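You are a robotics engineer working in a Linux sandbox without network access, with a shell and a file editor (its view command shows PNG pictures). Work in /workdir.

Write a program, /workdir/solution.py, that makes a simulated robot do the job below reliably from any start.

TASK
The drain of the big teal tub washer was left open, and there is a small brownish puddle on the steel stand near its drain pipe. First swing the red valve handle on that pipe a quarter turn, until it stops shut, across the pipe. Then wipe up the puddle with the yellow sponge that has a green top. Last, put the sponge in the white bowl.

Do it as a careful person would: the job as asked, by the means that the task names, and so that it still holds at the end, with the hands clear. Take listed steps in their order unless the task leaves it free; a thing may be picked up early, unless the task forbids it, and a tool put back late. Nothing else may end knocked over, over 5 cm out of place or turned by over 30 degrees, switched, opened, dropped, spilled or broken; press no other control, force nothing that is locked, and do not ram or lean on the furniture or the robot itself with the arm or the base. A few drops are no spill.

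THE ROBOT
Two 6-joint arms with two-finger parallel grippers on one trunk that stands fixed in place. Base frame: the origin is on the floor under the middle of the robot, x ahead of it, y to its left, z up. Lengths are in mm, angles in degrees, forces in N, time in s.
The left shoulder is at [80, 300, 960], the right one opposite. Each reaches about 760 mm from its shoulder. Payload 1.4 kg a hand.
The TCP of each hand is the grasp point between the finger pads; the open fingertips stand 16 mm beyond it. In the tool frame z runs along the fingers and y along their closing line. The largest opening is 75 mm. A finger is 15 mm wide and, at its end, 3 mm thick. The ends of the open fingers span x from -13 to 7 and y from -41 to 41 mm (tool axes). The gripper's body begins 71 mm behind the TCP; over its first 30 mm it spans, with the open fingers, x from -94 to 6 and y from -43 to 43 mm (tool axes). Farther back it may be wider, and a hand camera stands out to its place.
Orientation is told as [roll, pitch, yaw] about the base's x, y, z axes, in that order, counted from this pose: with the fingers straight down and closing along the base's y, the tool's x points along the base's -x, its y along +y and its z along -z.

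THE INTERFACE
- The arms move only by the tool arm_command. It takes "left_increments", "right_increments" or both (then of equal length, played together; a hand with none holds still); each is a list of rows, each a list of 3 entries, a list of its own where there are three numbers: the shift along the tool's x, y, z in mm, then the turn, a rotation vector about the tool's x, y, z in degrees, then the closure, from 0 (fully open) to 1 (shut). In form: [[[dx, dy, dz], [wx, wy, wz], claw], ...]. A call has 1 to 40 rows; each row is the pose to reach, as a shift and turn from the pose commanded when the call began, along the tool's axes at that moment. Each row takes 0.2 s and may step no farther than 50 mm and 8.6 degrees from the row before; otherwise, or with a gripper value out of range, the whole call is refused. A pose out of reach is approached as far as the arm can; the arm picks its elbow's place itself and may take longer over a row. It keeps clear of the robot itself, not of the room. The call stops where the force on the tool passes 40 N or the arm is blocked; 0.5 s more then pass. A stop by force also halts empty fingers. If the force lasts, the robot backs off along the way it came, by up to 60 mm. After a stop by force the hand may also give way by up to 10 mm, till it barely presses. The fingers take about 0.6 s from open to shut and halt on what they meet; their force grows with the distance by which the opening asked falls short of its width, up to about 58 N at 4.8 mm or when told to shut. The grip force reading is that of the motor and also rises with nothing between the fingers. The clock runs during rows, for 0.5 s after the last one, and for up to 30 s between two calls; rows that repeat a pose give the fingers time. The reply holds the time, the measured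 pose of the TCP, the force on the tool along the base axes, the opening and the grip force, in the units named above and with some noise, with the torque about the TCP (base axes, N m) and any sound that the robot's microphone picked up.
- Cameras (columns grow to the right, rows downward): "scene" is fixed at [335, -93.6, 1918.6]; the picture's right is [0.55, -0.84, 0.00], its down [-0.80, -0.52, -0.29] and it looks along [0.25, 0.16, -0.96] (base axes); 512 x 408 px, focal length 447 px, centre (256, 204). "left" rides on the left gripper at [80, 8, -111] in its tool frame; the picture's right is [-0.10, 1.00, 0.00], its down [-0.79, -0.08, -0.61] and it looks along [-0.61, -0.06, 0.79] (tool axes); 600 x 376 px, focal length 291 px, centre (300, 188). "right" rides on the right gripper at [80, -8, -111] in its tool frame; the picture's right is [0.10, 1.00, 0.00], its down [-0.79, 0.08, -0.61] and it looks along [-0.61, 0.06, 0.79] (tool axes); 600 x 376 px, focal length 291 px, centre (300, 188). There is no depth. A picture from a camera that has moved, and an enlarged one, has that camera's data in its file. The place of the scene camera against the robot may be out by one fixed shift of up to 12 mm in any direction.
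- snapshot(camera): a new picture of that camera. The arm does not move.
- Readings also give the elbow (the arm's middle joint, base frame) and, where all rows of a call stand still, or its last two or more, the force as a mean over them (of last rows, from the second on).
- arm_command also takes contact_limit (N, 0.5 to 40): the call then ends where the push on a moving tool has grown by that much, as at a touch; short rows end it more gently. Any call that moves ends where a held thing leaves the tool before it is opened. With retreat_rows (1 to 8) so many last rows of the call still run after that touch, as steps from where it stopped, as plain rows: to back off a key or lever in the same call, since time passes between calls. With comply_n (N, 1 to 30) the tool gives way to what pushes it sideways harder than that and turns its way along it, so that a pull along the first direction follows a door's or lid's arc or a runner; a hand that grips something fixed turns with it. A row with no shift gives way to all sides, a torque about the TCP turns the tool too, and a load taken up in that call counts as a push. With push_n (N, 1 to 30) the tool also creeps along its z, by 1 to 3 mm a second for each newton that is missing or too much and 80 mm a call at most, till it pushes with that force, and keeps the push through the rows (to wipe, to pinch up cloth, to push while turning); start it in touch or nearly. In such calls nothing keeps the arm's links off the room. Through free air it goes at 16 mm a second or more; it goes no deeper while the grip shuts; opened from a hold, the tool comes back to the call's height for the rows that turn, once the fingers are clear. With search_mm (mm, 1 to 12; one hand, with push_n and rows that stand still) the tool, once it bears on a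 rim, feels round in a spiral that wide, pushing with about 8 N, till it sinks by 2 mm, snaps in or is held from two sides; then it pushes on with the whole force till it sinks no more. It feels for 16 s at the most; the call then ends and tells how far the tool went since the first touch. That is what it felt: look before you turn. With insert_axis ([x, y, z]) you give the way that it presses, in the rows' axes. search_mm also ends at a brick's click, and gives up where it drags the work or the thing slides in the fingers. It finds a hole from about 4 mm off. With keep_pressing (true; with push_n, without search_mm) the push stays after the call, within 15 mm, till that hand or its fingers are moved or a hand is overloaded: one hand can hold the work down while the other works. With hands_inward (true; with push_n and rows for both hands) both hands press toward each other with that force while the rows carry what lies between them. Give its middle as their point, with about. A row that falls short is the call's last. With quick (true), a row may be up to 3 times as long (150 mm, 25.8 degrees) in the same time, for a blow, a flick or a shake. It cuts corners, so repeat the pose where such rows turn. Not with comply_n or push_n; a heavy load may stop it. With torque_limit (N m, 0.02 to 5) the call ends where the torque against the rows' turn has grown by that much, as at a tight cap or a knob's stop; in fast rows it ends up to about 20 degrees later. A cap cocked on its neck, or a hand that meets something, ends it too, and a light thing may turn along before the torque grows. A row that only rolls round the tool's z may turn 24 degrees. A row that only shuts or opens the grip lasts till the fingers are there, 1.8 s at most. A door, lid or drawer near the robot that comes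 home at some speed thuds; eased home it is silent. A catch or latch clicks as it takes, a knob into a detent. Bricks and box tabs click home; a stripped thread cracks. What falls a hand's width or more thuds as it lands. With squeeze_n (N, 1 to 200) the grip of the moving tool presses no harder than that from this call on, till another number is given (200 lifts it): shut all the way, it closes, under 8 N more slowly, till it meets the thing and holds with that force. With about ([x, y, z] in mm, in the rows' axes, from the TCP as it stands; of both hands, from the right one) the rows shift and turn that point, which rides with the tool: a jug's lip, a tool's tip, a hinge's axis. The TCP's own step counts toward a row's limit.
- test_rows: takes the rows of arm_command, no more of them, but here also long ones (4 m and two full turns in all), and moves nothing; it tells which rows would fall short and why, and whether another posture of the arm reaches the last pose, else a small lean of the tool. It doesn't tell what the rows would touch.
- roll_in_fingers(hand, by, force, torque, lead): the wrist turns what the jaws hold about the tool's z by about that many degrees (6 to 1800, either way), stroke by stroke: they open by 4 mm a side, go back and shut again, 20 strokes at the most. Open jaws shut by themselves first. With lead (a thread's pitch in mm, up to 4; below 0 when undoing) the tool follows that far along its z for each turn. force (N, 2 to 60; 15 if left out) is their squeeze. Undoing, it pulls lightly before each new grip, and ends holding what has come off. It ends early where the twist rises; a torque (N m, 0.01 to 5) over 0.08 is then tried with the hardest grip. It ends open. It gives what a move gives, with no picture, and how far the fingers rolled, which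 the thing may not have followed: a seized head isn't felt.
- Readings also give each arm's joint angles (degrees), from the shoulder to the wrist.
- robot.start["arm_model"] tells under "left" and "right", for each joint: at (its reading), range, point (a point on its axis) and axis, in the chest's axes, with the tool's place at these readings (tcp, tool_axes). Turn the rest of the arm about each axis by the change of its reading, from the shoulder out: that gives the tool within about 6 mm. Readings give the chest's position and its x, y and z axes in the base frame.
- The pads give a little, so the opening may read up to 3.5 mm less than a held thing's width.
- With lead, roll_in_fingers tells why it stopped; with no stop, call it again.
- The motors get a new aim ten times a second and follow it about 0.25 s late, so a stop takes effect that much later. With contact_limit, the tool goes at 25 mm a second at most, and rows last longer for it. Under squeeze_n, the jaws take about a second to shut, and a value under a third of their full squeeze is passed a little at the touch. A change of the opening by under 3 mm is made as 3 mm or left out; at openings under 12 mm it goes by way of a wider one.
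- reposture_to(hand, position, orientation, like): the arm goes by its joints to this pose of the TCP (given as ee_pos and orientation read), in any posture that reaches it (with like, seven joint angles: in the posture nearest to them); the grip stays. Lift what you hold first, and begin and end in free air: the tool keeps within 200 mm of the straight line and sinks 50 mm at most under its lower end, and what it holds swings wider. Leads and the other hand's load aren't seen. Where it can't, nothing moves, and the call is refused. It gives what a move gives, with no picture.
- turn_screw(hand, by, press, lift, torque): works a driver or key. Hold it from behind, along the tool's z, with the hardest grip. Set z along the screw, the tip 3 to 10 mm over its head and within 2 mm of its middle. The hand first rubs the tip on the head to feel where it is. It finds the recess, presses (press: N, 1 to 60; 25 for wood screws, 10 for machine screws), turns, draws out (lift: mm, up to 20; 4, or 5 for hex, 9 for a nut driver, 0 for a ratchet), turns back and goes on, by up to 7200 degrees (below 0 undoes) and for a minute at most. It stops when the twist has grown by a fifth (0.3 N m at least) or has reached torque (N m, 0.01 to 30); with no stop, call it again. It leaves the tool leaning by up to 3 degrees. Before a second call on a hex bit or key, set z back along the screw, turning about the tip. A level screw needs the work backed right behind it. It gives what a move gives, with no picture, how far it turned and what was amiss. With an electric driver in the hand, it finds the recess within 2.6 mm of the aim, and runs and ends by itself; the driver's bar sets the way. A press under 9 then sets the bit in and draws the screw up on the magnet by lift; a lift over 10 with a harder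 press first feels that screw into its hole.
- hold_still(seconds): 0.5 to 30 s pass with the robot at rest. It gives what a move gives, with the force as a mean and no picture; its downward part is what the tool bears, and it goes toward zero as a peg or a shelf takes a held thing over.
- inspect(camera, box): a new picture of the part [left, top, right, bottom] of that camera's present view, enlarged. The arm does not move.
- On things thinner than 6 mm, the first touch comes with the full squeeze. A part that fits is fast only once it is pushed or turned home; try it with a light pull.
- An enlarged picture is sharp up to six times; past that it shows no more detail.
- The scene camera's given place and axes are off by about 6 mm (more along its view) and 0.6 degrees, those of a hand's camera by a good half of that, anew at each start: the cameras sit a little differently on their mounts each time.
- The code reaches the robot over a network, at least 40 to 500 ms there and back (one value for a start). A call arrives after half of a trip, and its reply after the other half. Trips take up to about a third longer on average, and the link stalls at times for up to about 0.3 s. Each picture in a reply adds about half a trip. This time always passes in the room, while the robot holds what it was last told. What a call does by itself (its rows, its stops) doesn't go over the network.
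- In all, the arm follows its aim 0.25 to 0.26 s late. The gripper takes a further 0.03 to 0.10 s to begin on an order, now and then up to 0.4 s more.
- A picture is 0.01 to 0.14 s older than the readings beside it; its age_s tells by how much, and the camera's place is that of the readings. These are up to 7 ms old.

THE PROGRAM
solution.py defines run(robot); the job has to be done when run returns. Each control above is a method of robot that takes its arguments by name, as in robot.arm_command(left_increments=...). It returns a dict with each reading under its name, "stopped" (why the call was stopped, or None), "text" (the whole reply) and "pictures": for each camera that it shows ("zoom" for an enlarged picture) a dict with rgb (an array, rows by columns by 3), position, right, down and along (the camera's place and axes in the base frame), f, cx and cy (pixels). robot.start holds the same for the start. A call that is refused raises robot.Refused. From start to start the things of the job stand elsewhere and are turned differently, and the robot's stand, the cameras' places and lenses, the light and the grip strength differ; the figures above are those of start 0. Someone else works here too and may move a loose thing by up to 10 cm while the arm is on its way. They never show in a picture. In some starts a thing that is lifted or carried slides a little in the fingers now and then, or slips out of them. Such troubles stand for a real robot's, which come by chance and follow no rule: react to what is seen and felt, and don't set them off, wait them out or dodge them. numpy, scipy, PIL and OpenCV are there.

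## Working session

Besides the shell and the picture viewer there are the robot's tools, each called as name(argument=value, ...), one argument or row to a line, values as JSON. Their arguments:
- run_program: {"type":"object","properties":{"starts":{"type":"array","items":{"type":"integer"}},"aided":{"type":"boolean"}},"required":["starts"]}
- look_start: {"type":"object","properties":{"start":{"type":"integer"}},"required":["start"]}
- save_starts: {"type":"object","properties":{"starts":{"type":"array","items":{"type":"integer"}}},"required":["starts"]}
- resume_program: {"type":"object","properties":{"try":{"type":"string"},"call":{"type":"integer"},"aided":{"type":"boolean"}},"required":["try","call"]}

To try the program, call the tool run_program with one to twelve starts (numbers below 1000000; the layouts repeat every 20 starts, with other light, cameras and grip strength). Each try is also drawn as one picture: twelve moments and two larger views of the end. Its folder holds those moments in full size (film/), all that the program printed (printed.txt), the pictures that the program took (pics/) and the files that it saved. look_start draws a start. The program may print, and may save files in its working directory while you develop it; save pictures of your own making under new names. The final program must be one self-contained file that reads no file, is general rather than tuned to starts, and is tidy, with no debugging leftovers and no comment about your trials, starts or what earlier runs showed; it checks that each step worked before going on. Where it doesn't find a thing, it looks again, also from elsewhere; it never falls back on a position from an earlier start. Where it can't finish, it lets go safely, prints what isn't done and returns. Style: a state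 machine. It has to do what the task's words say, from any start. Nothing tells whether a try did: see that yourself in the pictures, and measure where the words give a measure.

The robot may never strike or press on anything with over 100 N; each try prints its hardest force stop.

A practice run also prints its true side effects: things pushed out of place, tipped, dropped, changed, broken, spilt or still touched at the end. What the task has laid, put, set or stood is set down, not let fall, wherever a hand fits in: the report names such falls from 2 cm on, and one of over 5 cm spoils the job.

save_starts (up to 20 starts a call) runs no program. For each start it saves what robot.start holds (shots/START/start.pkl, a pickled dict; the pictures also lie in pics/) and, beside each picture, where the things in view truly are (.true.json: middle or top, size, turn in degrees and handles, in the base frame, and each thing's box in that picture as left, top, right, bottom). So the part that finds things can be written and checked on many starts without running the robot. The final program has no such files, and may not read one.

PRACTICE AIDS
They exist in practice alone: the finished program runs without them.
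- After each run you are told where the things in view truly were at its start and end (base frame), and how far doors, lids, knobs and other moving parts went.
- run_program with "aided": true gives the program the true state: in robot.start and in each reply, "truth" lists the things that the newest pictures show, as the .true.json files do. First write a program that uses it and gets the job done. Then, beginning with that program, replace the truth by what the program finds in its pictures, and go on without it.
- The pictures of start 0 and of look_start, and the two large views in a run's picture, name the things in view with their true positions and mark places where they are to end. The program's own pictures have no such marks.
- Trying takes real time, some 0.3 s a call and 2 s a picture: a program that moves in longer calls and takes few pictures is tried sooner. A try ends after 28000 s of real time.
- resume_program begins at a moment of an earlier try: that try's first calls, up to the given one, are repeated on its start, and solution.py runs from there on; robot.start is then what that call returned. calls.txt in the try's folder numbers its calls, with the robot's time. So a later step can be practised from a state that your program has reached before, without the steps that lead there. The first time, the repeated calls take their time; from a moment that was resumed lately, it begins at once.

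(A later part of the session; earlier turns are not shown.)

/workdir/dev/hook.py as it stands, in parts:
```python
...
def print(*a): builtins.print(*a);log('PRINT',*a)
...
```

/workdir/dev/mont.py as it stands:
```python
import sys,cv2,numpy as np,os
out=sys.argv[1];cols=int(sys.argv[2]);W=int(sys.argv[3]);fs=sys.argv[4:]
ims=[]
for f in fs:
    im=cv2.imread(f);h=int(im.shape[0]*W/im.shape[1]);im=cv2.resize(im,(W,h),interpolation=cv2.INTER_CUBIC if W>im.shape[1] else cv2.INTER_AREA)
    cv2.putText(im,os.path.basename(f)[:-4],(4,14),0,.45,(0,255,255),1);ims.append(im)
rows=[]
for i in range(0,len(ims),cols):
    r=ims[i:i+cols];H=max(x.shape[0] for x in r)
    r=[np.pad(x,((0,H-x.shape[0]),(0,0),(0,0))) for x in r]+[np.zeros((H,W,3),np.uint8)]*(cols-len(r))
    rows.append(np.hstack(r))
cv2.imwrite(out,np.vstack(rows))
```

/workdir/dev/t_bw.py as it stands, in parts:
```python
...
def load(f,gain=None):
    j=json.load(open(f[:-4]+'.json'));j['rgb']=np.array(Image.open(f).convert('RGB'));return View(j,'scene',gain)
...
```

run_program(
  starts=[5110,5211,5312,5413,5514,5615,5716,5817,5918,6019],
  aided=false,
)

```text
start 5110: the program ran to its end; ended at 164 s after 100 calls; force stops 0; side effects: none; picture: runs/036_start5110/film.png
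truly, at the start (base frame, mm): washer drain valve middle [623.0, -130.0, 919.0], turned to 90.0 degrees (shut 0.0, open 90.0); sponge middle [648.0, 167.0, 878.0]; enamel bowl middle [655.0, 406.0, 890.0], turned -29.0 degrees; steel beaker middle [540.0, 550.0, 912.0], turned -180.0 degrees; blue flannel middle [583.0, -622.0, 865.0], its own corners [[483.0, -518.0, 865.0], [477.0, -715.0, 865.0], [676.0, -722.0, 865.0], [681.0, -525.0, 865.0]], 100% lying open; steriliser door middle [784.0, 295.0, 987.0], turned to 0.0 degrees (shut 0.0, open 105.0); washing tablet middle [780.0, 100.0, 869.0], turned -90.0 degrees
truly, at the end (base frame, mm): washer drain valve middle [610.0, -143.0, 919.0], turned to -0.0 degrees (shut 0.0, open 90.0); sponge middle [652.0, 407.0, 895.0]; enamel bowl middle [655.0, 406.0, 890.0], turned -29.0 degrees; steel beaker middle [540.0, 550.0, 912.0], turned -180.0 degrees; blue flannel middle [583.0, -622.0, 865.0], its own corners [[483.0, -518.0, 865.0], [477.0, -715.0, 865.0], [676.0, -722.0, 865.0], [681.0, -525.0, 865.0]], 100% lying open
truly, parts that move: washer drain valve turns from 0 (shut) to 90 (open) degrees: 90 at the start, -0 to 90 on the way, -0 at the end; steriliser door turns from 0 (shut) to 105 (open) degrees: 0 at the start, 0 to 0 on the way, 0 at the end; washer lid turns from 0 (shut) to 92 (open) degrees: -0 at the start, -0 to -0 on the way, -0 at the end; washer crank turns from 0 (shut) to 360 (open) degrees: 0 at the start, 0 to 0 on the way, 0 at the end; steriliser key slides from 0 (shut) to 3 (open) mm: -0 at the start, -0 to -0 on the way, -0 at the end; backflush valve turns from 0 (shut) to 90 (open) degrees: -0 at the start, -0 to -0 on the way, -0 at the end; filter pump slides from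 0 (shut) to 60 (open) mm: -0 at the start, -0 to -0 on the way, -0 at the end
All done.

start 5211: the program ran to its end; ended at 171 s after 118 calls; force stops 0; side effects: none; picture: runs/036_start5211/film.png
truly, at the start (base frame, mm): washer drain valve middle [673.0, -130.0, 919.0], turned to 90.0 degrees (shut 0.0, open 90.0); sponge middle [711.0, 119.0, 878.0]; enamel bowl middle [646.0, 357.0, 890.0], turned 104.0 degrees; steel beaker middle [590.0, 550.0, 912.0], turned -180.0 degrees; blue flannel middle [633.0, -622.0, 865.0], its own corners [[533.0, -518.0, 865.0], [527.0, -715.0, 865.0], [726.0, -722.0, 865.0], [731.0, -525.0, 865.0]], 100% lying open; steel beaker middle [590.0, 680.0, 912.0], turned -90.0 degrees; steriliser door middle [834.0, 295.0, 987.0], turned to 0.0 degrees (shut 0.0, open 105.0)
truly, at the end (base frame, mm): washer drain valve middle [660.0, -143.0, 919.0], turned to -0.0 degrees (shut 0.0, open 90.0); sponge middle [646.0, 358.0, 894.0]; enamel bowl middle [649.0, 358.0, 890.0], turned 104.0 degrees; steel beaker middle [590.0, 550.0, 912.0], turned -180.0 degrees; steel beaker middle [590.0, 680.0, 912.0], turned -90.0 degrees; blue flannel middle [633.0, -622.0, 865.0], its own corners [[533.0, -518.0, 865.0], [527.0, -715.0, 865.0], [726.0, -722.0, 865.0], [731.0, -525.0, 865.0]], 100% lying open
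truly, parts that move: washer drain valve turns from 0 (shut) to 90 (open) degrees: 90 at the start, -0 to 90 on the way, -0 at the end; steriliser door turns from 0 (shut) to 105 (open) degrees: 0 at the start, 0 to 0 on the way, 0 at the end; washer lid turns from 0 (shut) to 92 (open) degrees: -0 at the start, -0 to -0 on the way, -0 at the end; washer crank turns from 0 (shut) to 360 (open) degrees: 0 at the start, 0 to 0 on the way, 0 at the end; steriliser key slides from 0 (shut) to 3 (open) mm: -0 at the start, -0 to -0 on the way, -0 at the end; backflush valve turns from 0 (shut) to 90 (open) degrees: -0 at the start, -0 to -0 on the way, -0 at the end; filter pump slides from 0 (shut) to 60 (open) mm: -0 at the start, -0 to -0 on the way, -0 at the end
All done.

start 5312: the program ran to its end; ended at 156 s after 94 calls; force stops 0; side effects: none; picture: runs/036_start5312/film.png
truly, at the start (base frame, mm): washer drain valve middle [532.0, 349.0, 919.0], turned to 90.0 degrees (shut 0.0, open 90.0); sponge middle [330.0, 522.0, 878.0]; enamel bowl middle [203.0, 641.0, 890.0], turned -174.0 degrees; steel beaker middle [-7.0, 771.0, 912.0], turned -135.0 degrees; steriliser door middle [346.0, 763.0, 987.0], turned to 0.0 degrees (shut 0.0, open 105.0); washing tablet middle [481.0, 622.0, 869.0], turned -45.0 degrees; steriliser key middle [424.0, 764.0, 1134.0], slid to -0.0 (shut 0.0, open 3.0); washing tablet middle [523.0, 665.0, 869.0], turned -45.0 degrees; steel beaker middle [-99.0, 863.0, 912.0], turned -45.0 degrees
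truly, at the end (base frame, mm): washer drain valve middle [532.0, 330.0, 919.0], turned to -0.0 degrees (shut 0.0, open 90.0); sponge middle [204.0, 639.0, 895.0]; enamel bowl middle [203.0, 642.0, 890.0], turned -174.0 degrees; washing tablet middle [481.0, 622.0, 869.0], turned -45.0 degrees
truly, parts that move: washer drain valve turns from 0 (shut) to 90 (open) degrees: 90 at the start, -0 to 90 on the way, -0 at the end; steriliser door turns from 0 (shut) to 105 (open) degrees: 0 at the start, 0 to 0 on the way, 0 at the end; steriliser key slides from 0 (shut) to 3 (open) mm: -0 at the start, -0 to -0 on the way, -0 at the end; washer lid turns from 0 (shut) to 92 (open) degrees: -0 at the start, -0 to -0 on the way, -0 at the end; washer crank turns from 0 (shut) to 360 (open) degrees: 0 at the start, 0 to 0 on the way, 0 at the end; backflush valve turns from 0 (shut) to 90 (open) degrees: -0 at the start, -0 to -0 on the way, -0 at the end; filter pump slides from 0 (shut) to 60 (open) mm: -0 at the start, -0 to -0 on the way, -0 at the end
All done.

start 5413: the program ran to its end; ended at 185 s after 98 calls; force stops 0; side effects: none; picture: runs/036_start5413/film.png
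truly, at the start (base frame, mm): washer drain valve middle [673.0, -180.0, 919.0], turned to 90.0 degrees (shut 0.0, open 90.0); sponge middle [539.0, 128.0, 878.0]; enamel bowl middle [723.0, 270.0, 890.0], turned -35.0 degrees; steel beaker middle [590.0, 500.0, 912.0], turned -180.0 degrees; blue flannel middle [633.0, -672.0, 865.0], its own corners [[533.0, -568.0, 865.0], [527.0, -765.0, 865.0], [726.0, -772.0, 865.0], [731.0, -575.0, 865.0]], 100% lying open
truly, at the end (base frame, mm): washer drain valve middle [660.0, -193.0, 919.0], turned to -0.0 degrees (shut 0.0, open 90.0); sponge middle [720.0, 271.0, 894.0]; enamel bowl middle [723.0, 270.0, 890.0], turned -36.0 degrees; steel beaker middle [590.0, 500.0, 912.0], turned -180.0 degrees; blue flannel middle [633.0, -672.0, 865.0], its own corners [[533.0, -568.0, 865.0], [527.0, -765.0, 865.0], [726.0, -772.0, 865.0], [731.0, -575.0, 865.0]], 100% lying open
truly, parts that move: washer drain valve turns from 0 (shut) to 90 (open) degrees: 90 at the start, -0 to 90 on the way, -0 at the end; steriliser door turns from 0 (shut) to 105 (open) degrees: 0 at the start, 0 to 0 on the way, 0 at the end; washer lid turns from 0 (shut) to 92 (open) degrees: -0 at the start, -0 to -0 on the way, -0 at the end; washer crank turns from 0 (shut) to 360 (open) degrees: 0 at the start, 0 to 0 on the way, 0 at the end; steriliser key slides from 0 (shut) to 3 (open) mm: -0 at the start, -0 to -0 on the way, -0 at the end; backflush valve turns from 0 (shut) to 90 (open) degrees: -0 at the start, -0 to -0 on the way, -0 at the end; filter pump slides from 0 (shut) to 60 (open) mm: -0 at the start, -0 to -0 on the way, -0 at the end
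All done.

start 5514: the program ran to its end; ended at 227 s after 123 calls; force stops 0; side effects: none; picture: runs/036_start5514/film.png
truly, at the start (base frame, mm): washer drain valve middle [673.0, -230.0, 919.0], turned to 90.0 degrees (shut 0.0, open 90.0); sponge middle [625.0, 97.0, 878.0]; enamel bowl middle [660.0, 270.0, 890.0], turned -156.0 degrees; steel beaker middle [590.0, 450.0, 912.0], turned -180.0 degrees; steel beaker middle [590.0, 580.0, 912.0], turned -90.0 degrees
truly, at the end (base frame, mm): washer drain valve middle [660.0, -243.0, 919.0], turned to -0.0 degrees (shut 0.0, open 90.0); sponge middle [659.0, 269.0, 895.0]; enamel bowl middle [662.0, 270.0, 890.0], turned -155.0 degrees; steel beaker middle [590.0, 450.0, 912.0], turned -180.0 degrees; steel beaker middle [590.0, 580.0, 912.0], turned -90.0 degrees
truly, parts that move: washer drain valve turns from 0 (shut) to 90 (open) degrees: 90 at the start, -0 to 90 on the way, -0 at the end; steriliser door turns from 0 (shut) to 105 (open) degrees: 0 at the start, 0 to 0 on the way, 0 at the end; washer lid turns from 0 (shut) to 92 (open) degrees: -0 at the start, -0 to -0 on the way, -0 at the end; washer crank turns from 0 (shut) to 360 (open) degrees: 0 at the start, 0 to 0 on the way, 0 at the end; steriliser key slides from 0 (shut) to 3 (open) mm: -0 at the start, -0 to -0 on the way, -0 at the end; backflush valve turns from 0 (shut) to 90 (open) degrees: -0 at the start, -0 to -0 on the way, -0 at the end; filter pump slides from 0 (shut) to 60 (open) mm: -0 at the start, -0 to -0 on the way, -0 at the end
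All done.

start 5615: the program ran to its end; ended at 159 s after 99 calls; force stops 0; side effects: none; picture: runs/036_start5615/film.png
truly, at the start (base frame, mm): washer drain valve middle [673.0, -80.0, 919.0], turned to 90.0 degrees (shut 0.0, open 90.0); sponge middle [564.0, 238.0, 878.0]; enamel bowl middle [730.0, 355.0, 890.0], turned -145.0 degrees; steel beaker middle [590.0, 600.0, 912.0], turned -180.0 degrees; blue flannel middle [633.0, -572.0, 865.0], its own corners [[533.0, -468.0, 865.0], [527.0, -665.0, 865.0], [726.0, -672.0, 865.0], [731.0, -475.0, 865.0]], 100% lying open
truly, at the end (base frame, mm): washer drain valve middle [660.0, -93.0, 919.0], turned to -0.0 degrees (shut 0.0, open 90.0); sponge middle [735.0, 353.0, 898.0]; enamel bowl middle [730.0, 355.0, 890.0], turned -145.0 degrees; steel beaker middle [590.0, 600.0, 912.0], turned -180.0 degrees; blue flannel middle [633.0, -572.0, 865.0], its own corners [[533.0, -468.0, 865.0], [527.0, -665.0, 865.0], [726.0, -672.0, 865.0], [731.0, -475.0, 865.0]], 100% lying open
truly, parts that move: washer drain valve turns from 0 (shut) to 90 (open) degrees: 90 at the start, -0 to 90 on the way, -0 at the end; steriliser door turns from 0 (shut) to 105 (open) degrees: 0 at the start, 0 to 0 on the way, 0 at the end; washer lid turns from 0 (shut) to 92 (open) degrees: -0 at the start, -0 to -0 on the way, -0 at the end; washer crank turns from 0 (shut) to 360 (open) degrees: 0 at the start, 0 to 0 on the way, 0 at the end; steriliser key slides from 0 (shut) to 3 (open) mm: -0 at the start, -0 to -0 on the way, -0 at the end; backflush valve turns from 0 (shut) to 90 (open) degrees: -0 at the start, -0 to -0 on the way, -0 at the end; filter pump slides from 0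 (shut) to 60 (open) mm: -0 at the start, -0 to -0 on the way, -0 at the end
All done.

start 5716: the program ran to its end; ended at 151 s after 101 calls; force stops 0; side effects: none; picture: runs/036_start5716/film.png
truly, at the start (base frame, mm): washer drain valve middle [623.0, -130.0, 919.0], turned to 90.0 degrees (shut 0.0, open 90.0); sponge middle [527.0, 245.0, 878.0]; enamel bowl middle [646.0, 396.0, 890.0], turned 104.0 degrees; steel beaker middle [540.0, 550.0, 912.0], turned -180.0 degrees; blue flannel middle [583.0, -622.0, 865.0], its own corners [[483.0, -518.0, 865.0], [477.0, -715.0, 865.0], [676.0, -722.0, 865.0], [681.0, -525.0, 865.0]], 100% lying open; steriliser door middle [784.0, 295.0, 987.0], turned to 0.0 degrees (shut 0.0, open 105.0); steel beaker middle [540.0, 680.0, 912.0], turned -90.0 degrees; washing tablet middle [780.0, 100.0, 869.0], turned -90.0 degrees
truly, at the end (base frame, mm): washer drain valve middle [610.0, -143.0, 919.0], turned to -0.0 degrees (shut 0.0, open 90.0); sponge middle [645.0, 393.0, 894.0]; enamel bowl middle [646.0, 396.0, 890.0], turned 103.0 degrees; steel beaker middle [540.0, 550.0, 912.0], turned -180.0 degrees; steel beaker middle [540.0, 680.0, 912.0], turned -90.0 degrees; blue flannel middle [583.0, -622.0, 865.0], its own corners [[483.0, -518.0, 865.0], [477.0, -715.0, 865.0], [676.0, -722.0, 865.0], [681.0, -525.0, 865.0]], 100% lying open
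truly, parts that move: washer drain valve turns from 0 (shut) to 90 (open) degrees: 90 at the start, -0 to 90 on the way, -0 at the end; steriliser door turns from 0 (shut) to 105 (open) degrees: 0 at the start, 0 to 0 on the way, 0 at the end; washer lid turns from 0 (shut) to 92 (open) degrees: -0 at the start, -0 to -0 on the way, -0 at the end; washer crank turns from 0 (shut) to 360 (open) degrees: 0 at the start, 0 to 0 on the way, 0 at the end; steriliser key slides from 0 (shut) to 3 (open) mm: -0 at the start, -0 to -0 on the way, -0 at the end; backflush valve turns from 0 (shut) to 90 (open) degrees: -0 at the start, -0 to -0 on the way, -0 at the end; filter pump slides from 0 (shut) to 60 (open) mm: -0 at the start, -0 to -0 on the way, -0 at the end
All done.

start 5817: the program ran to its end; ended at 186 s after 98 calls; force stops 0; side effects: none; picture: runs/036_start5817/film.png
truly, at the start (base frame, mm): washer drain valve middle [723.0, -180.0, 919.0], turned to 90.0 degrees (shut 0.0, open 90.0); sponge middle [730.0, 104.0, 878.0]; enamel bowl middle [622.0, 243.0, 890.0], turned 161.0 degrees; steel beaker middle [640.0, 500.0, 912.0], turned -180.0 degrees
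truly, at the end (base frame, mm): washer drain valve middle [710.0, -193.0, 919.0], turned to -0.0 degrees (shut 0.0, open 90.0); sponge middle [617.0, 244.0, 897.0]; enamel bowl middle [622.0, 243.0, 890.0], turned 161.0 degrees
truly, parts that move: washer drain valve turns from 0 (shut) to 90 (open) degrees: 90 at the start, -0 to 90 on the way, -0 at the end; washer lid turns from 0 (shut) to 92 (open) degrees: -0 at the start, -0 to -0 on the way, -0 at the end; washer crank turns from 0 (shut) to 360 (open) degrees: 0 at the start, 0 to 0 on the way, 0 at the end; steriliser door turns from 0 (shut) to 105 (open) degrees: 0 at the start, 0 to 0 on the way, 0 at the end
All done.

start 5918: the program ran to its end; ended at 244 s after 145 calls; force stops 0; side effects: none; picture: runs/036_start5918/film.png
truly, at the start (base frame, mm): washer drain valve middle [623.0, -130.0, 919.0], turned to 90.0 degrees (shut 0.0, open 90.0); sponge middle [698.0, 227.0, 878.0]; enamel bowl middle [516.0, 334.0, 890.0], turned 157.0 degrees; steel beaker middle [540.0, 550.0, 912.0], turned -180.0 degrees; blue flannel middle [583.0, -622.0, 865.0], its own corners [[483.0, -518.0, 865.0], [477.0, -715.0, 865.0], [676.0, -722.0, 865.0], [681.0, -525.0, 865.0]], 100% lying open
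truly, at the end (base frame, mm): washer drain valve middle [610.0, -143.0, 919.0], turned to -0.0 degrees (shut 0.0, open 90.0); sponge middle [535.0, 288.0, 895.0]; enamel bowl middle [539.0, 289.0, 890.0], turned 158.0 degrees; steel beaker middle [540.0, 550.0, 912.0], turned -180.0 degrees; blue flannel middle [583.0, -622.0, 865.0], its own corners [[483.0, -518.0, 865.0], [477.0, -715.0, 865.0], [676.0, -722.0, 865.0], [681.0, -525.0, 865.0]], 100% lying open
truly, parts that move: washer drain valve turns from 0 (shut) to 90 (open) degrees: 90 at the start, -0 to 90 on the way, -0 at the end; washer lid turns from 0 (shut) to 92 (open) degrees: -0 at the start, -0 to -0 on the way, -0 at the end; washer crank turns from 0 (shut) to 360 (open) degrees: 0 at the start, 0 to 0 on the way, 0 at the end; steriliser door turns from 0 (shut) to 105 (open) degrees: 0 at the start, 0 to 0 on the way, 0 at the end; steriliser key slides from 0 (shut) to 3 (open) mm: -0 at the start, -0 to -0 on the way, -0 at the end; backflush valve turns from 0 (shut) to 90 (open) degrees: -0 at the start, -0 to -0 on the way, -0 at the end; filter pump slides from 0 (shut) to 60 (open) mm: -0 at the start, -0 to -0 on the way, -0 at the end
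GRASP_SPONGE: the sponge has slid in the fingers
All done.

start 6019: the program ran to its end; ended at 148 s after 96 calls; force stops 0; side effects: none; picture: runs/036_start6019/film.png
truly, at the start (base frame, mm): washer drain valve middle [623.0, -280.0, 919.0], turned to 90.0 degrees (shut 0.0, open 90.0); sponge middle [576.0, 66.0, 878.0]; enamel bowl middle [697.0, 221.0, 890.0], turned 174.0 degrees; steel beaker middle [540.0, 400.0, 912.0], turned -180.0 degrees; steel beaker middle [540.0, 530.0, 912.0], turned -90.0 degrees; steriliser door middle [784.0, 145.0, 987.0], turned to 0.0 degrees (shut 0.0, open 105.0)
truly, at the end (base frame, mm): washer drain valve middle [610.0, -293.0, 919.0], turned to -0.0 degrees (shut 0.0, open 90.0); sponge middle [695.0, 222.0, 895.0]; enamel bowl middle [697.0, 221.0, 890.0], turned 175.0 degrees; steel beaker middle [540.0, 400.0, 912.0], turned -180.0 degrees
truly, parts that move: washer drain valve turns from 0 (shut) to 90 (open) degrees: 90 at the start, -0 to 90 on the way, -0 at the end; steriliser door turns from 0 (shut) to 105 (open) degrees: 0 at the start, 0 to 0 on the way, 0 at the end; washer lid turns from 0 (shut) to 92 (open) degrees: -0 at the start, -0 to -0 on the way, -0 at the end; washer crank turns from 0 (shut) to 360 (open) degrees: 0 at the start, 0 to 0 on the way, 0 at the end; steriliser key slides from 0 (shut) to 3 (open) mm: -0 at the start, -0 to -0 on the way, -0 at the end; backflush valve turns from 0 (shut) to 90 (open) degrees: -0 at the start, -0 to -0 on the way, -0 at the end; filter pump slides from 0 (shut) to 60 (open) mm: -0 at the start, -0 to -0 on the way, -0 at the end
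All done.
```

```bash
cd /workdir && python dev/ends.py 036; cat dev/ends.py | head -30; ls runs/036_start5918 runs/036_start5918/pics | head -120; for d in runs/036_*; do echo $d; cat $d/printed.txt; done
```

```text
import sys,glob,cv2,numpy as np,json
for f in sorted(glob.glob('src/[1-2]*.py')):exec(open(f).read())
def view(f):
    j=json.load(open(f[:-4]+'.json'));j=j.get('camera',j) if isinstance(j.get('camera'),dict) else j
    return cv2.imread(f)
tiles=[]
for d in sorted(glob.glob('runs/%s_start*'%sys.argv[1]),key=lambda s:int(s.split('start')[1])):
    fs=sorted(glob.glob(d+'/pics/*_scene.png'))[1:]
    ims=[cv2.imread(f) for f in (fs[1],fs[-1])]
    a,b=[np.log(cv2.GaussianBlur(i.astype(np.float32),(0,0),1.5)+8) for i in ims]
    g=((a[...,1]-a[...,2])-(b[...,1]-b[...,2])>0.2)&(a[...,1]-a[...,2]>0.15)
    n,l,st,c=cv2.connectedComponentsWithStats(g.astype(np.uint8));x,y=c[1+st[1:,4].argmax()].astype(int)
    x=np.clip(x,150,512-150);y=np.clip(y,115,408-115)
    t=np.hstack([cv2.resize(i[y-115:y+115,x-150:x+150],(325,250),interpolation=cv2.INTER_CUBIC) for i in ims]);cv2.putText(t,d.split('start')[1],(4,16),0,.55,(0,255,255),2);tiles.append(np.pad(t,((0,4),(0,6),(0,0))))
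while len(tiles)%3:tiles.append(0*tiles[0])
cv2.imwrite('/tmp/e.png',np.vstack([np.hstack(tiles[i:i+3]) for i in range(0,len(tiles),3)]))
runs/036_start5918:
calls.txt
film
film.png
pics
printed.txt
solution.py

runs/036_start5918/pics:
000_left.json
000_left.png
000_right.json
000_right.png
000_scene.json
000_scene.png
009_scene.json
009_scene.png
010_zoom.json
010_zoom.png
011_scene.json
011_scene.png
012_zoom.json
012_zoom.png
013_zoom.json
013_zoom.png
014_zoom.json
014_zoom.png
018_right.json
018_right.png
022_right.json
022_right.png
026_right.json
026_right.png
031_right.json
031_right.png
055_right.json
055_right.png
059_scene.json
059_scene.png
060_zoom.json
060_zoom.png
061_scene.json
061_scene.png
062_zoom.json
062_zoom.png
063_scene.json
063_scene.png
064_zoom.json
064_zoom.png
068_left.json
068_left.png
072_left.json
072_left.png
076_left.json
076_left.png
079_left.json
079_left.png
083_left.json
083_left.png
091_left.json
091_left.png
101_scene.json
101_scene.png
102_zoom.json
102_zoom.png
103_scene.json
103_scene.png
104_zoom.json
104_zoom.png
107_left.json
107_left.png
111_left.json
111_left.png
116_left.json
116_left.png
125_scene.json
125_scene.png
126_zoom.json
126_zoom.png
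127_scene.json
127_scene.png
128_zoom.json
128_zoom.png
131_left.json
131_left.png
135_left.json
135_left.png
138_left.json
138_left.png
145_left.json
145_left.png
148_left.json
148_left.png
158_zoom.json
158_zoom.png
160_scene.json
160_scene.png
161_zoom.json
161_zoom.png
164_left.json
164_left.png
165_zoom.json
165_zoom.png
172_scene.json
172_scene.png
173_zoom.json
173_zoom.png
174_zoom.json
174_zoom.png
runs/036_start5110
All done.
runs/036_start5211
All done.
runs/036_start5312
All done.
runs/036_start5413
All done.
runs/036_start5514
All done.
runs/036_start5615
All done.
runs/036_start5716
All done.
runs/036_start5817
All done.
runs/036_start5918
GRASP_SPONGE: the sponge has slid in the fingers
All done.
runs/036_start6019
All done.
```

View /tmp/e.png

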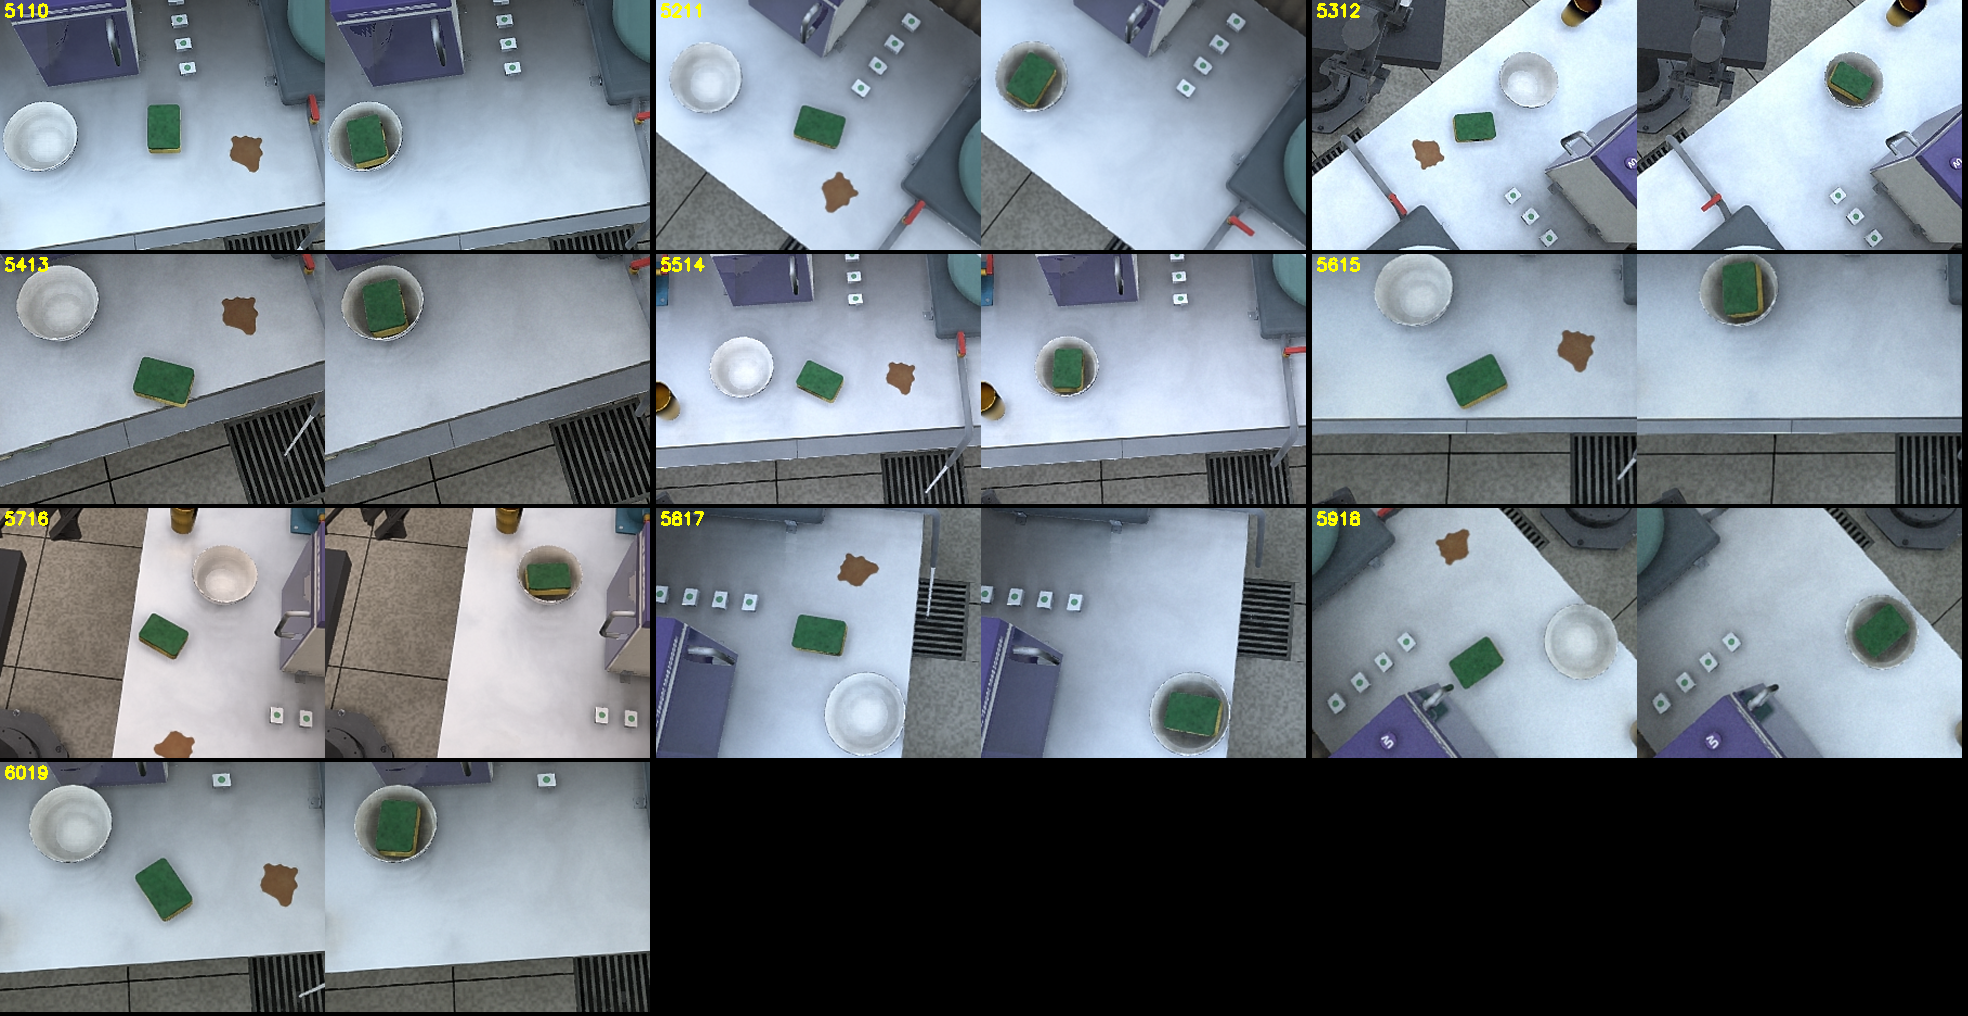

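View /workdir/runs/036_start5918/film.png

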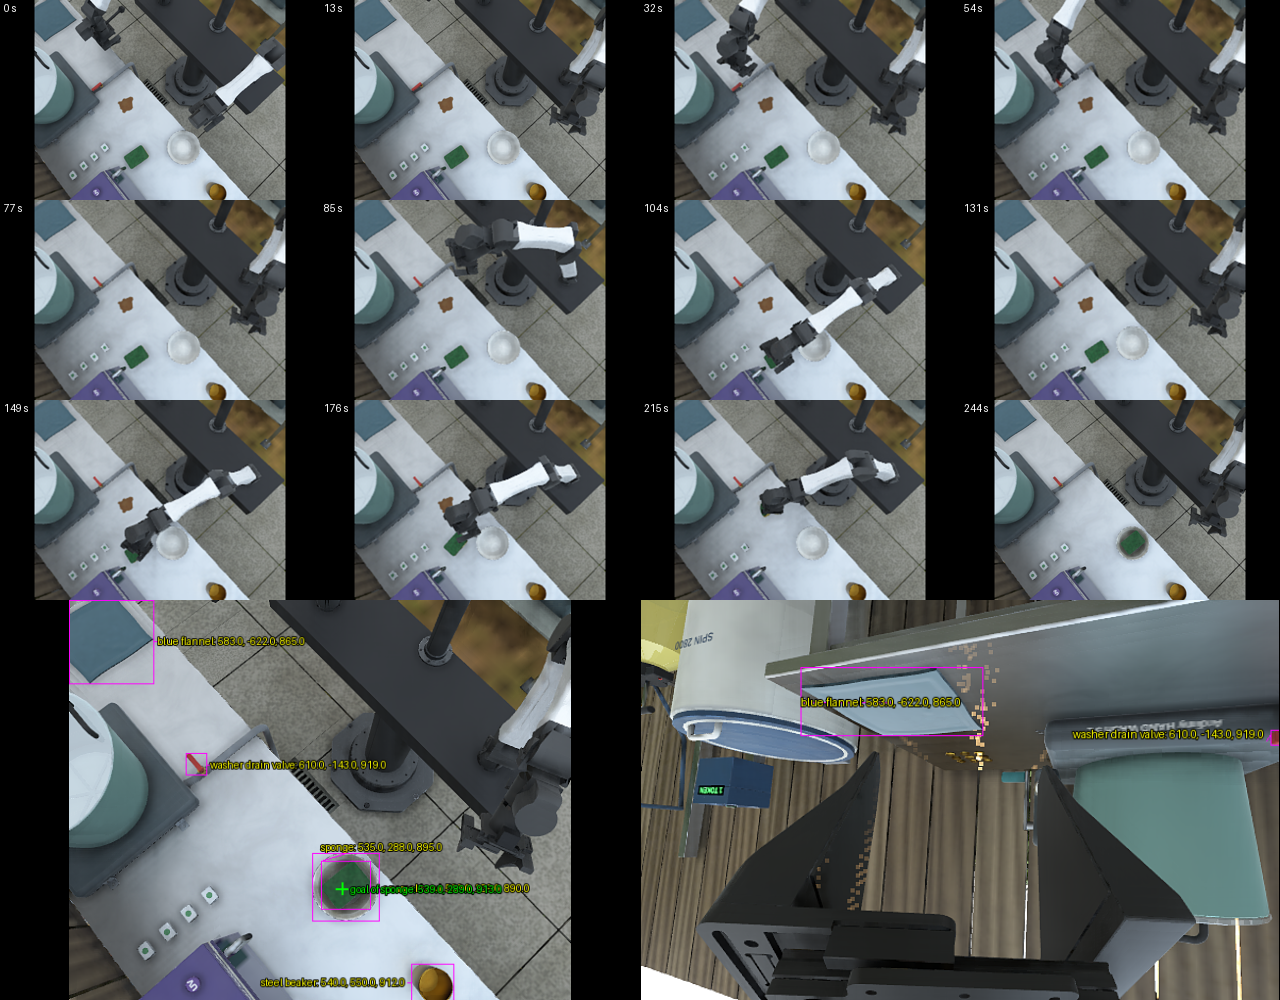

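```bash
cd /workdir && sed -n 55,125p runs/036_start5918/calls.txt | cut -c1-200; python dev/mont.py /tmp/m.png 3 600 runs/036_start5918/pics/{064_zoom,068_left,072_left,076_left,079_left,083_left,091_left,102_zoom,104_zoom,107_left,111_left,116_left}.png
```

```text
55 89.6 s arm_command
56 90.9 s hold_still
57 91.1 s snapshot
58 95.4 s arm_command
59 96.6 s hold_still
60 96.9 s snapshot
61 99.5 s arm_command
62 100.7 s hold_still
63 101.0 s snapshot
64 103.8 s arm_command
65 105.1 s hold_still
66 105.4 s snapshot
67 106.9 s arm_command
68 109.5 s arm_command
69 114.2 s arm_command
70 115.6 s arm_command
71 116.8 s hold_still
72 117.1 s snapshot
73 118.2 s reposture_to
74 120.2 s arm_command
75 121.9 s arm_command
76 123.5 s arm_command
77 124.4 s reposture_to
78 126.6 s arm_command
79 130.6 s arm_command
80 130.8 s snapshot
81 131.6 s inspect
82 132.0 s snapshot
83 132.4 s inspect
84 136.2 s arm_command
85 137.5 s hold_still
86 137.7 s snapshot
87 140.3 s arm_command
88 141.5 s hold_still
89 141.8 s snapshot
90 147.0 s arm_command
91 149.3 s arm_command
92 150.6 s hold_still
93 150.8 s snapshot
94 152.6 s arm_command
95 153.7 s arm_command
96 156.7 s arm_command
97 157.8 s arm_command
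98 159.6 s arm_command
99 161.2 s arm_command
100 165.5 s arm_command
101 165.8 s snapshot
102 166.5 s inspect
103 166.9 s snapshot
104 167.3 s inspect
105 171.1 s arm_command
106 172.3 s hold_still
107 172.6 s snapshot
108 175.2 s arm_command
109 176.4 s hold_still
110 176.7 s snapshot
111 179.2 s arm_command
112 180.5 s hold_still
113 180.7 s snapshot
114 182.3 s arm_command
115 184.9 s arm_command
116 189.6 s arm_command
117 190.9 s arm_command
118 192.2 s hold_still
119 192.4 s snapshot
120 196.5 s arm_command
121 197.8 s hold_still
122 198.0 s snapshot
123 199.5 s arm_command
124 200.6 s arm_command
125 209.4 s arm_command
```

View /tmp/m.png

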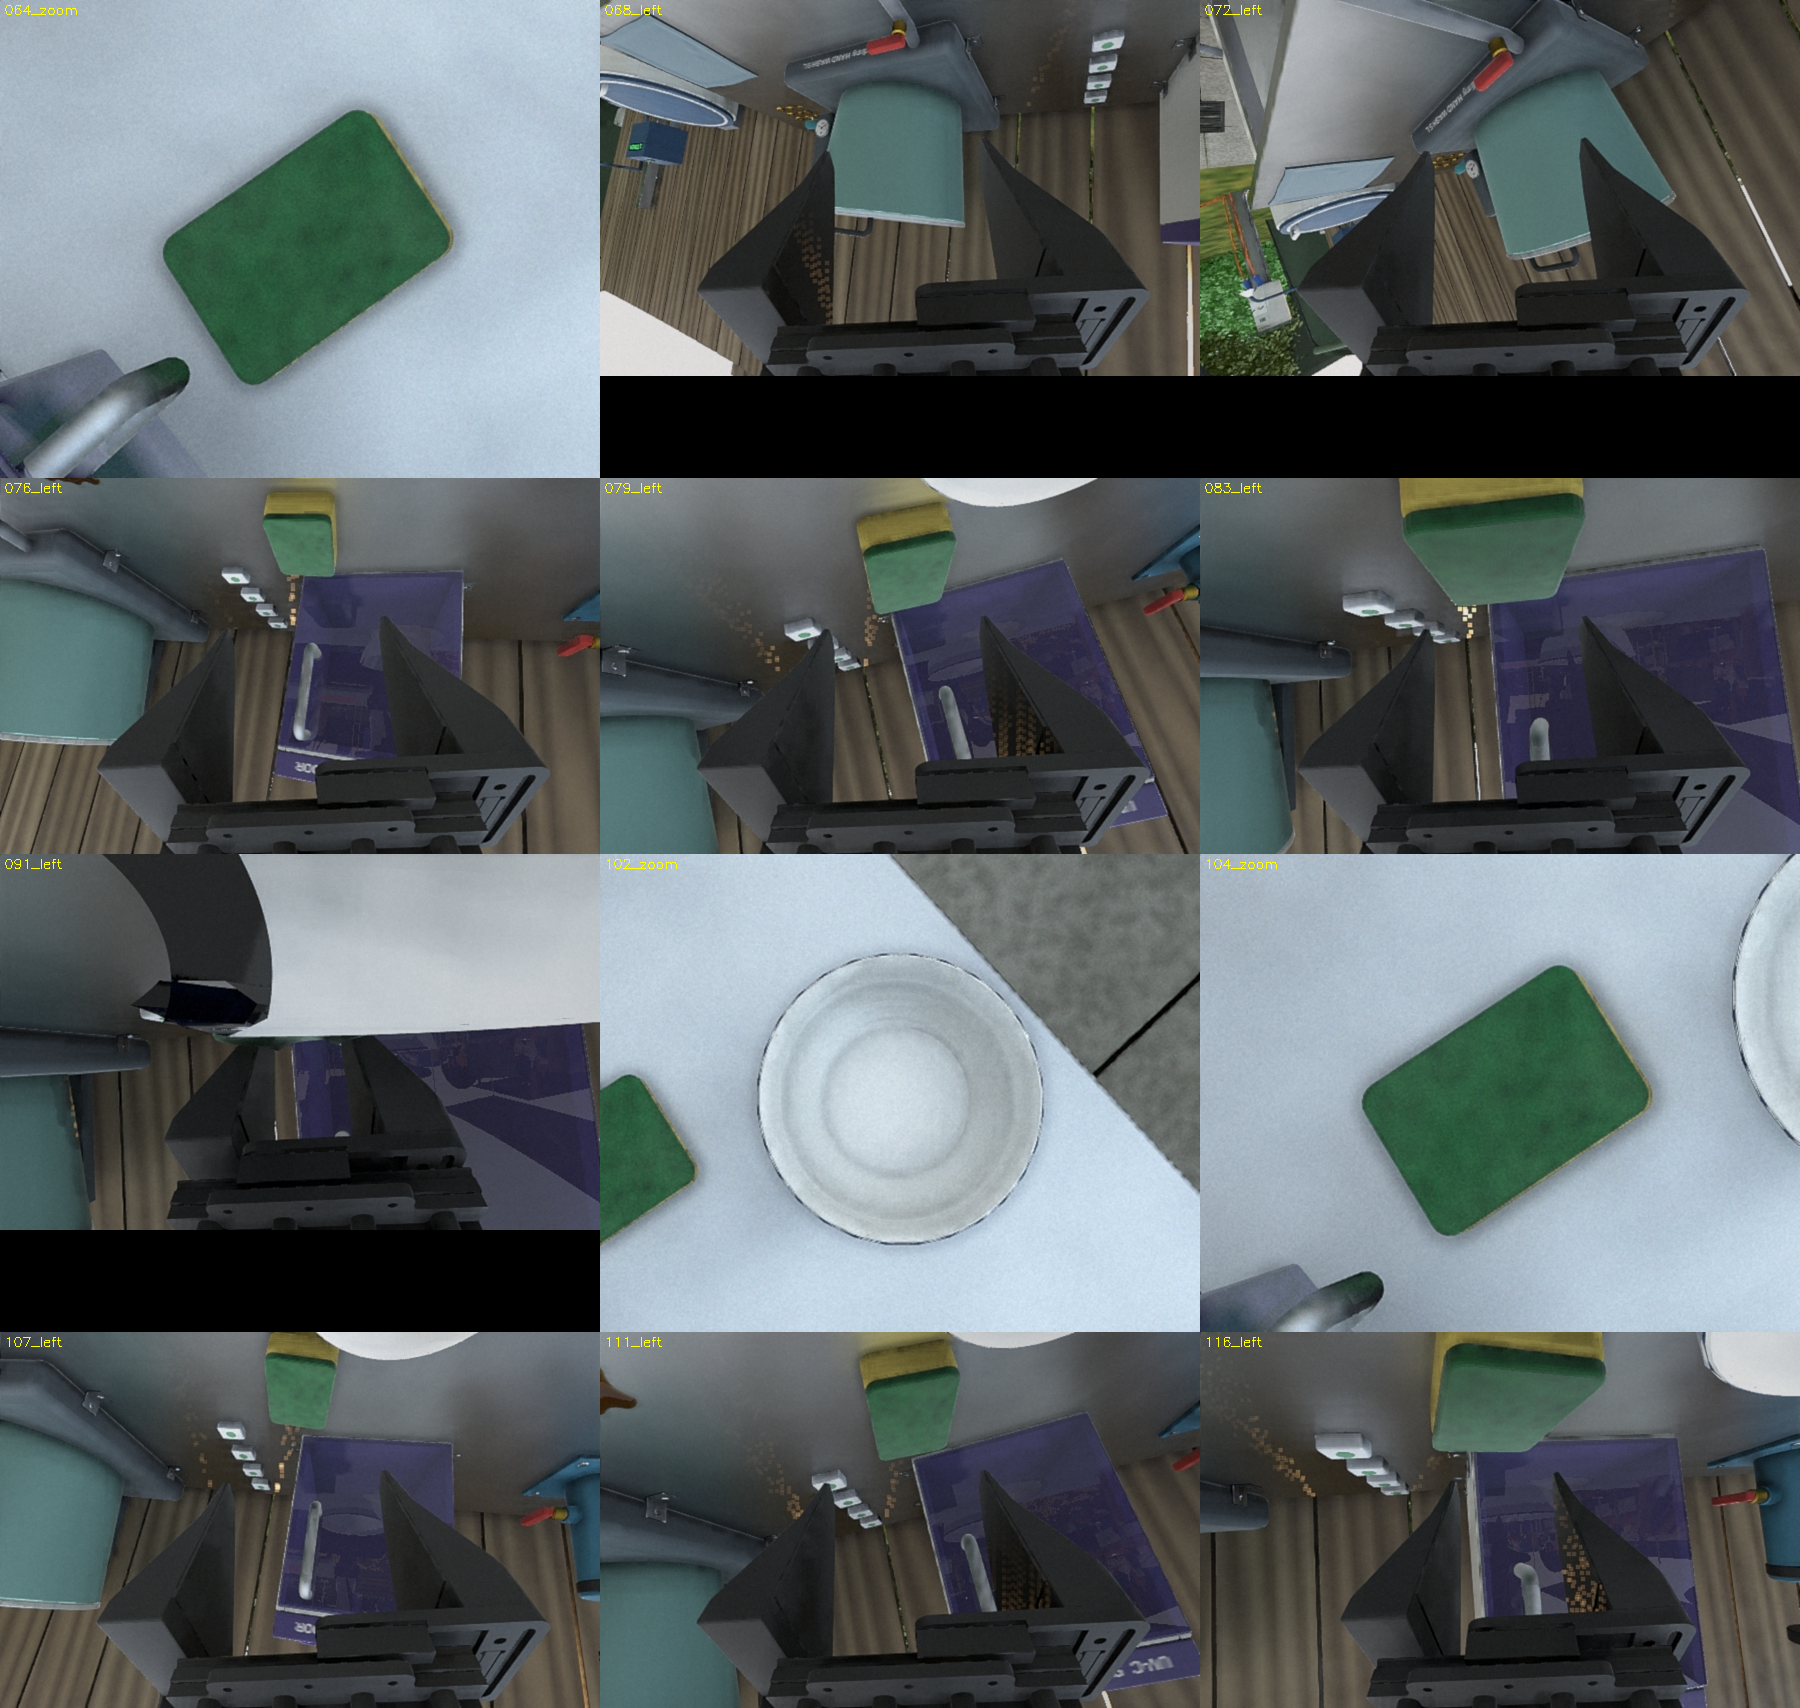

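```bash
cd /workdir && ls runs/036_start5918/film; python - <<'E'
import json,glob,numpy as np
for n in ('076_left','079_left','083_left','091_left','107_left','111_left'):
    j=json.load(open(f'runs/036_start5918/pics/{n}.json'));print(n,np.round(j['position']),np.round(j['along'],2))
E
cat dev/hook.py | head -80
```

```text
00_0s.png
01_13s.png
02_32s.png
03_54s.png
04_77s.png
05_85s.png
06_104s.png
07_131s.png
08_149s.png
09_176s.png
10_215s.png
11_244s.png
076_left [ 439.  325. 1075.] [ 0.93 -0.28 -0.21]
079_left [ 480.  221. 1008.] [ 0.97 -0.06 -0.23]
083_left [560. 253. 946.] [ 0.98 -0.17 -0.07]
091_left [563. 254. 919.] [ 0.98 -0.17 -0.06]
107_left [ 437.  267. 1098.] [ 0.94 -0.14 -0.3 ]
111_left [ 478.  211. 1030.] [ 0.95 -0.1  -0.3 ]

# ================================================================ development hook
import builtins,pickle,json,time,re,traceback
np.set_printoptions(suppress=True,linewidth=220,precision=1)
_f=open('log.txt','w');_J=[None];_n=[0]
def log(*a): builtins.print(*a,file=_f,flush=True)
def thing(r,n):
    t=[x for x in r.get('truth',[]) if x['name']==n];return t[0] if t else None
def dump(B,view,tag,room=None,extra=()):
    o=cv2.resize(np.uint8(np.clip(view.rgb[:,:,::-1],0,255)),None,fx=2,fy=2,interpolation=cv2.INTER_CUBIC);cam=B.camera(view)
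    def poly(P,c,closed=True): cv2.polylines(o,[np.int32((cam.project(np.array(P,float))+.5)*2*8)],closed,c,1,cv2.LINE_AA,3)
    for col in B.shapes:
        P=B.corners(col)
        if cam.depth(P).min()>20:
            if col=='brown':poly(P,(255,255,0))
            else:
                for h in np.split(P,2):poly(h,(255,255,0))
    if room is not None and room.bowl_stands and cam.depth(B.place('bowl',56))>90: poly(B.place('bowl',56)+RIM,(255,0,255))
    for P in extra: poly(P,(0,0,255))
    cs,_=cv2.findContours(cv2.resize(view.hidden,None,fx=2,fy=2),cv2.RETR_LIST,cv2.CHAIN_APPROX_SIMPLE);cv2.drawContours(o,cs,-1,(0,160,255),1)
    cv2.imwrite('d%02d_%s.jpg'%(view.n,tag),o)
_pending=[]
def flush():
    while _pending:
        v=_pending.pop(0);J=_J[0];dump(J.belief,v,v.tag,J.room)
        w=View.__new__(View);d=dict(v.__dict__);d['rgb']=np.uint8(np.clip(v.rgb*v.gain,0,255));d['camera']=dict(v.camera.__dict__)
        pickle.dump((d,J.belief.x.copy(),J.room and J.room.heading),open('v%02d.pkl'%v.n,'wb'))
def _wrap(owner,name,after=None,before=None):
    f=owner[name] if isinstance(owner,dict) else getattr(owner,name)
    def g(*a,**k):
        if before:before(*a,**k)
        t=time.process_time();r=f(*a,**k);g.dt=time.process_time()-t
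        if after:after(r,*a,**k)
        return r
    if isinstance(owner,dict):owner[name]=g
    else:setattr(owner,name,g)
    return g
_state=['']
def _view(v,*a,**k):
    _n[0]+=1;v.n=_n[0];v.tag=_state[0]+'_'+v.source;_pending.append(v);log('   pic',v.n,v.tag)
_wrap(Arm,'picture',_view);_wrap(Job,'scene',_view)
_wrap(Job,'__init__',lambda r,self,robot:_J.__setitem__(0,self))
for _s in State:
    if hasattr(Job,_s.name.lower()):
        _wrap(Job,_s.name.lower(),lambda r,self:flush(),lambda self,_s=_s:(_state.__setitem__(0,_s.name.lower()),log('==',_s.name,'t',max(a.reply['t'] for a in self.arms.values()))))
def _obs(r,B,view,*c,**k):
    log('   obs',view.n,c[0],r,getattr(B,'last',None) and np.array(B.last),B[{'red':'valve','brown':'puddle'}.get(c[0],'sponge')],'top %.1f'%B.top);B.last=None
_wrap(Belief,'observe',_obs)
_data=[]
def _sent(r,a,aims,**k):
    _data.append((a.side,_state[0],r,a.aim.copy(),a.read_q.copy(),a.target.copy(),a.lead.copy(),np.zeros(6),np.array(a.push),a.opening,a.grasp is not None))
    if a.reply['stopped'] or not r or re.search('sound|hear|thud|click',a.reply['text']):log('   !!',a.side,a.reply['stopped'],[l for l in a.reply['text'].split('\n') if re.search('reach|sound|hear|thud|click',l)])
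    p,R=a.pose;J=_J[0];sp=thing(a.reply,'sponge');v=thing(a.reply,'washer drain valve');s=''
    if sp and 'valve' not in _state[0] and 'corners' in sp:
        c=np.array(sp['corners']);e=[c[1]-c[0],c[2]-c[1]];s='sp %s %.0f top %s'%(np.array(sp['centre']),wrap(bearing(max(e,key=length)),180),sp['top_z'])
    if v and 'valve' in _state[0]:s='v %.1f'%v['now']+(' pos %.0f'%bearing(J.room.local(p+R@FORK)) if J.room else '')
    log('  ',a.side[0],'t%.0f'%a.reply['t'],p,'h%.0f t%.0f'%(bearing(R[:,2]),np.degrees(np.arccos(-R[2,2]))),'miss',p-forward(a.side,a.goal)[0],'F',np.round(a.reply[a.side+'_wrist_force']),'w%.1f/%.0f'%(a.opening,a.reply[a.side+'_finger_force']),s)
_wrap(Arm,'send',_sent,lambda *a,**k:flush() if _state[0] not in('find_valve','find_sponge','check_valve') else None)
for _p in [k for k in list(globals()) if k.startswith('plan_') and k not in('plan_route','plan_look','plan_aside','plan_lift')]:
    _wrap(globals(),_p,lambda r,*a,_p=_p,**k:log('  ',_p,'%.1fs'%globals()[_p].dt,None if r is None else (r[1].lying.T@r[1].foot,r[0]) if _p=='plan_grasp' else ''))
_sb=spot_bowl
def spot_bowl(B,v,a,l):
    spot_bowl.last=None;r=_sb(B,v,a,l);log('   bowl',v.n,r,'asked',a,spot_bowl.last);return r
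_wrap(globals(),'spot_spills',lambda r,B,room,v,n:log('   spills',v.n,[(room.local(p.mean(0))[:2],round(area_of(p))) for p in r]))
_wrap(globals(),'shows_load',lambda r,B,v,l:log('   load',v.n,r))
_wrap(Job,'check_valve',lambda r,self:log('   handle %.1f'%self.room.handle_angle))
def print(*a): builtins.print(*a);log('PRINT',*a)
_run=run
def run(robot):
    try:_run(robot)
    finally:flush();pickle.dump(_data,open('moves.pkl','wb'))
```

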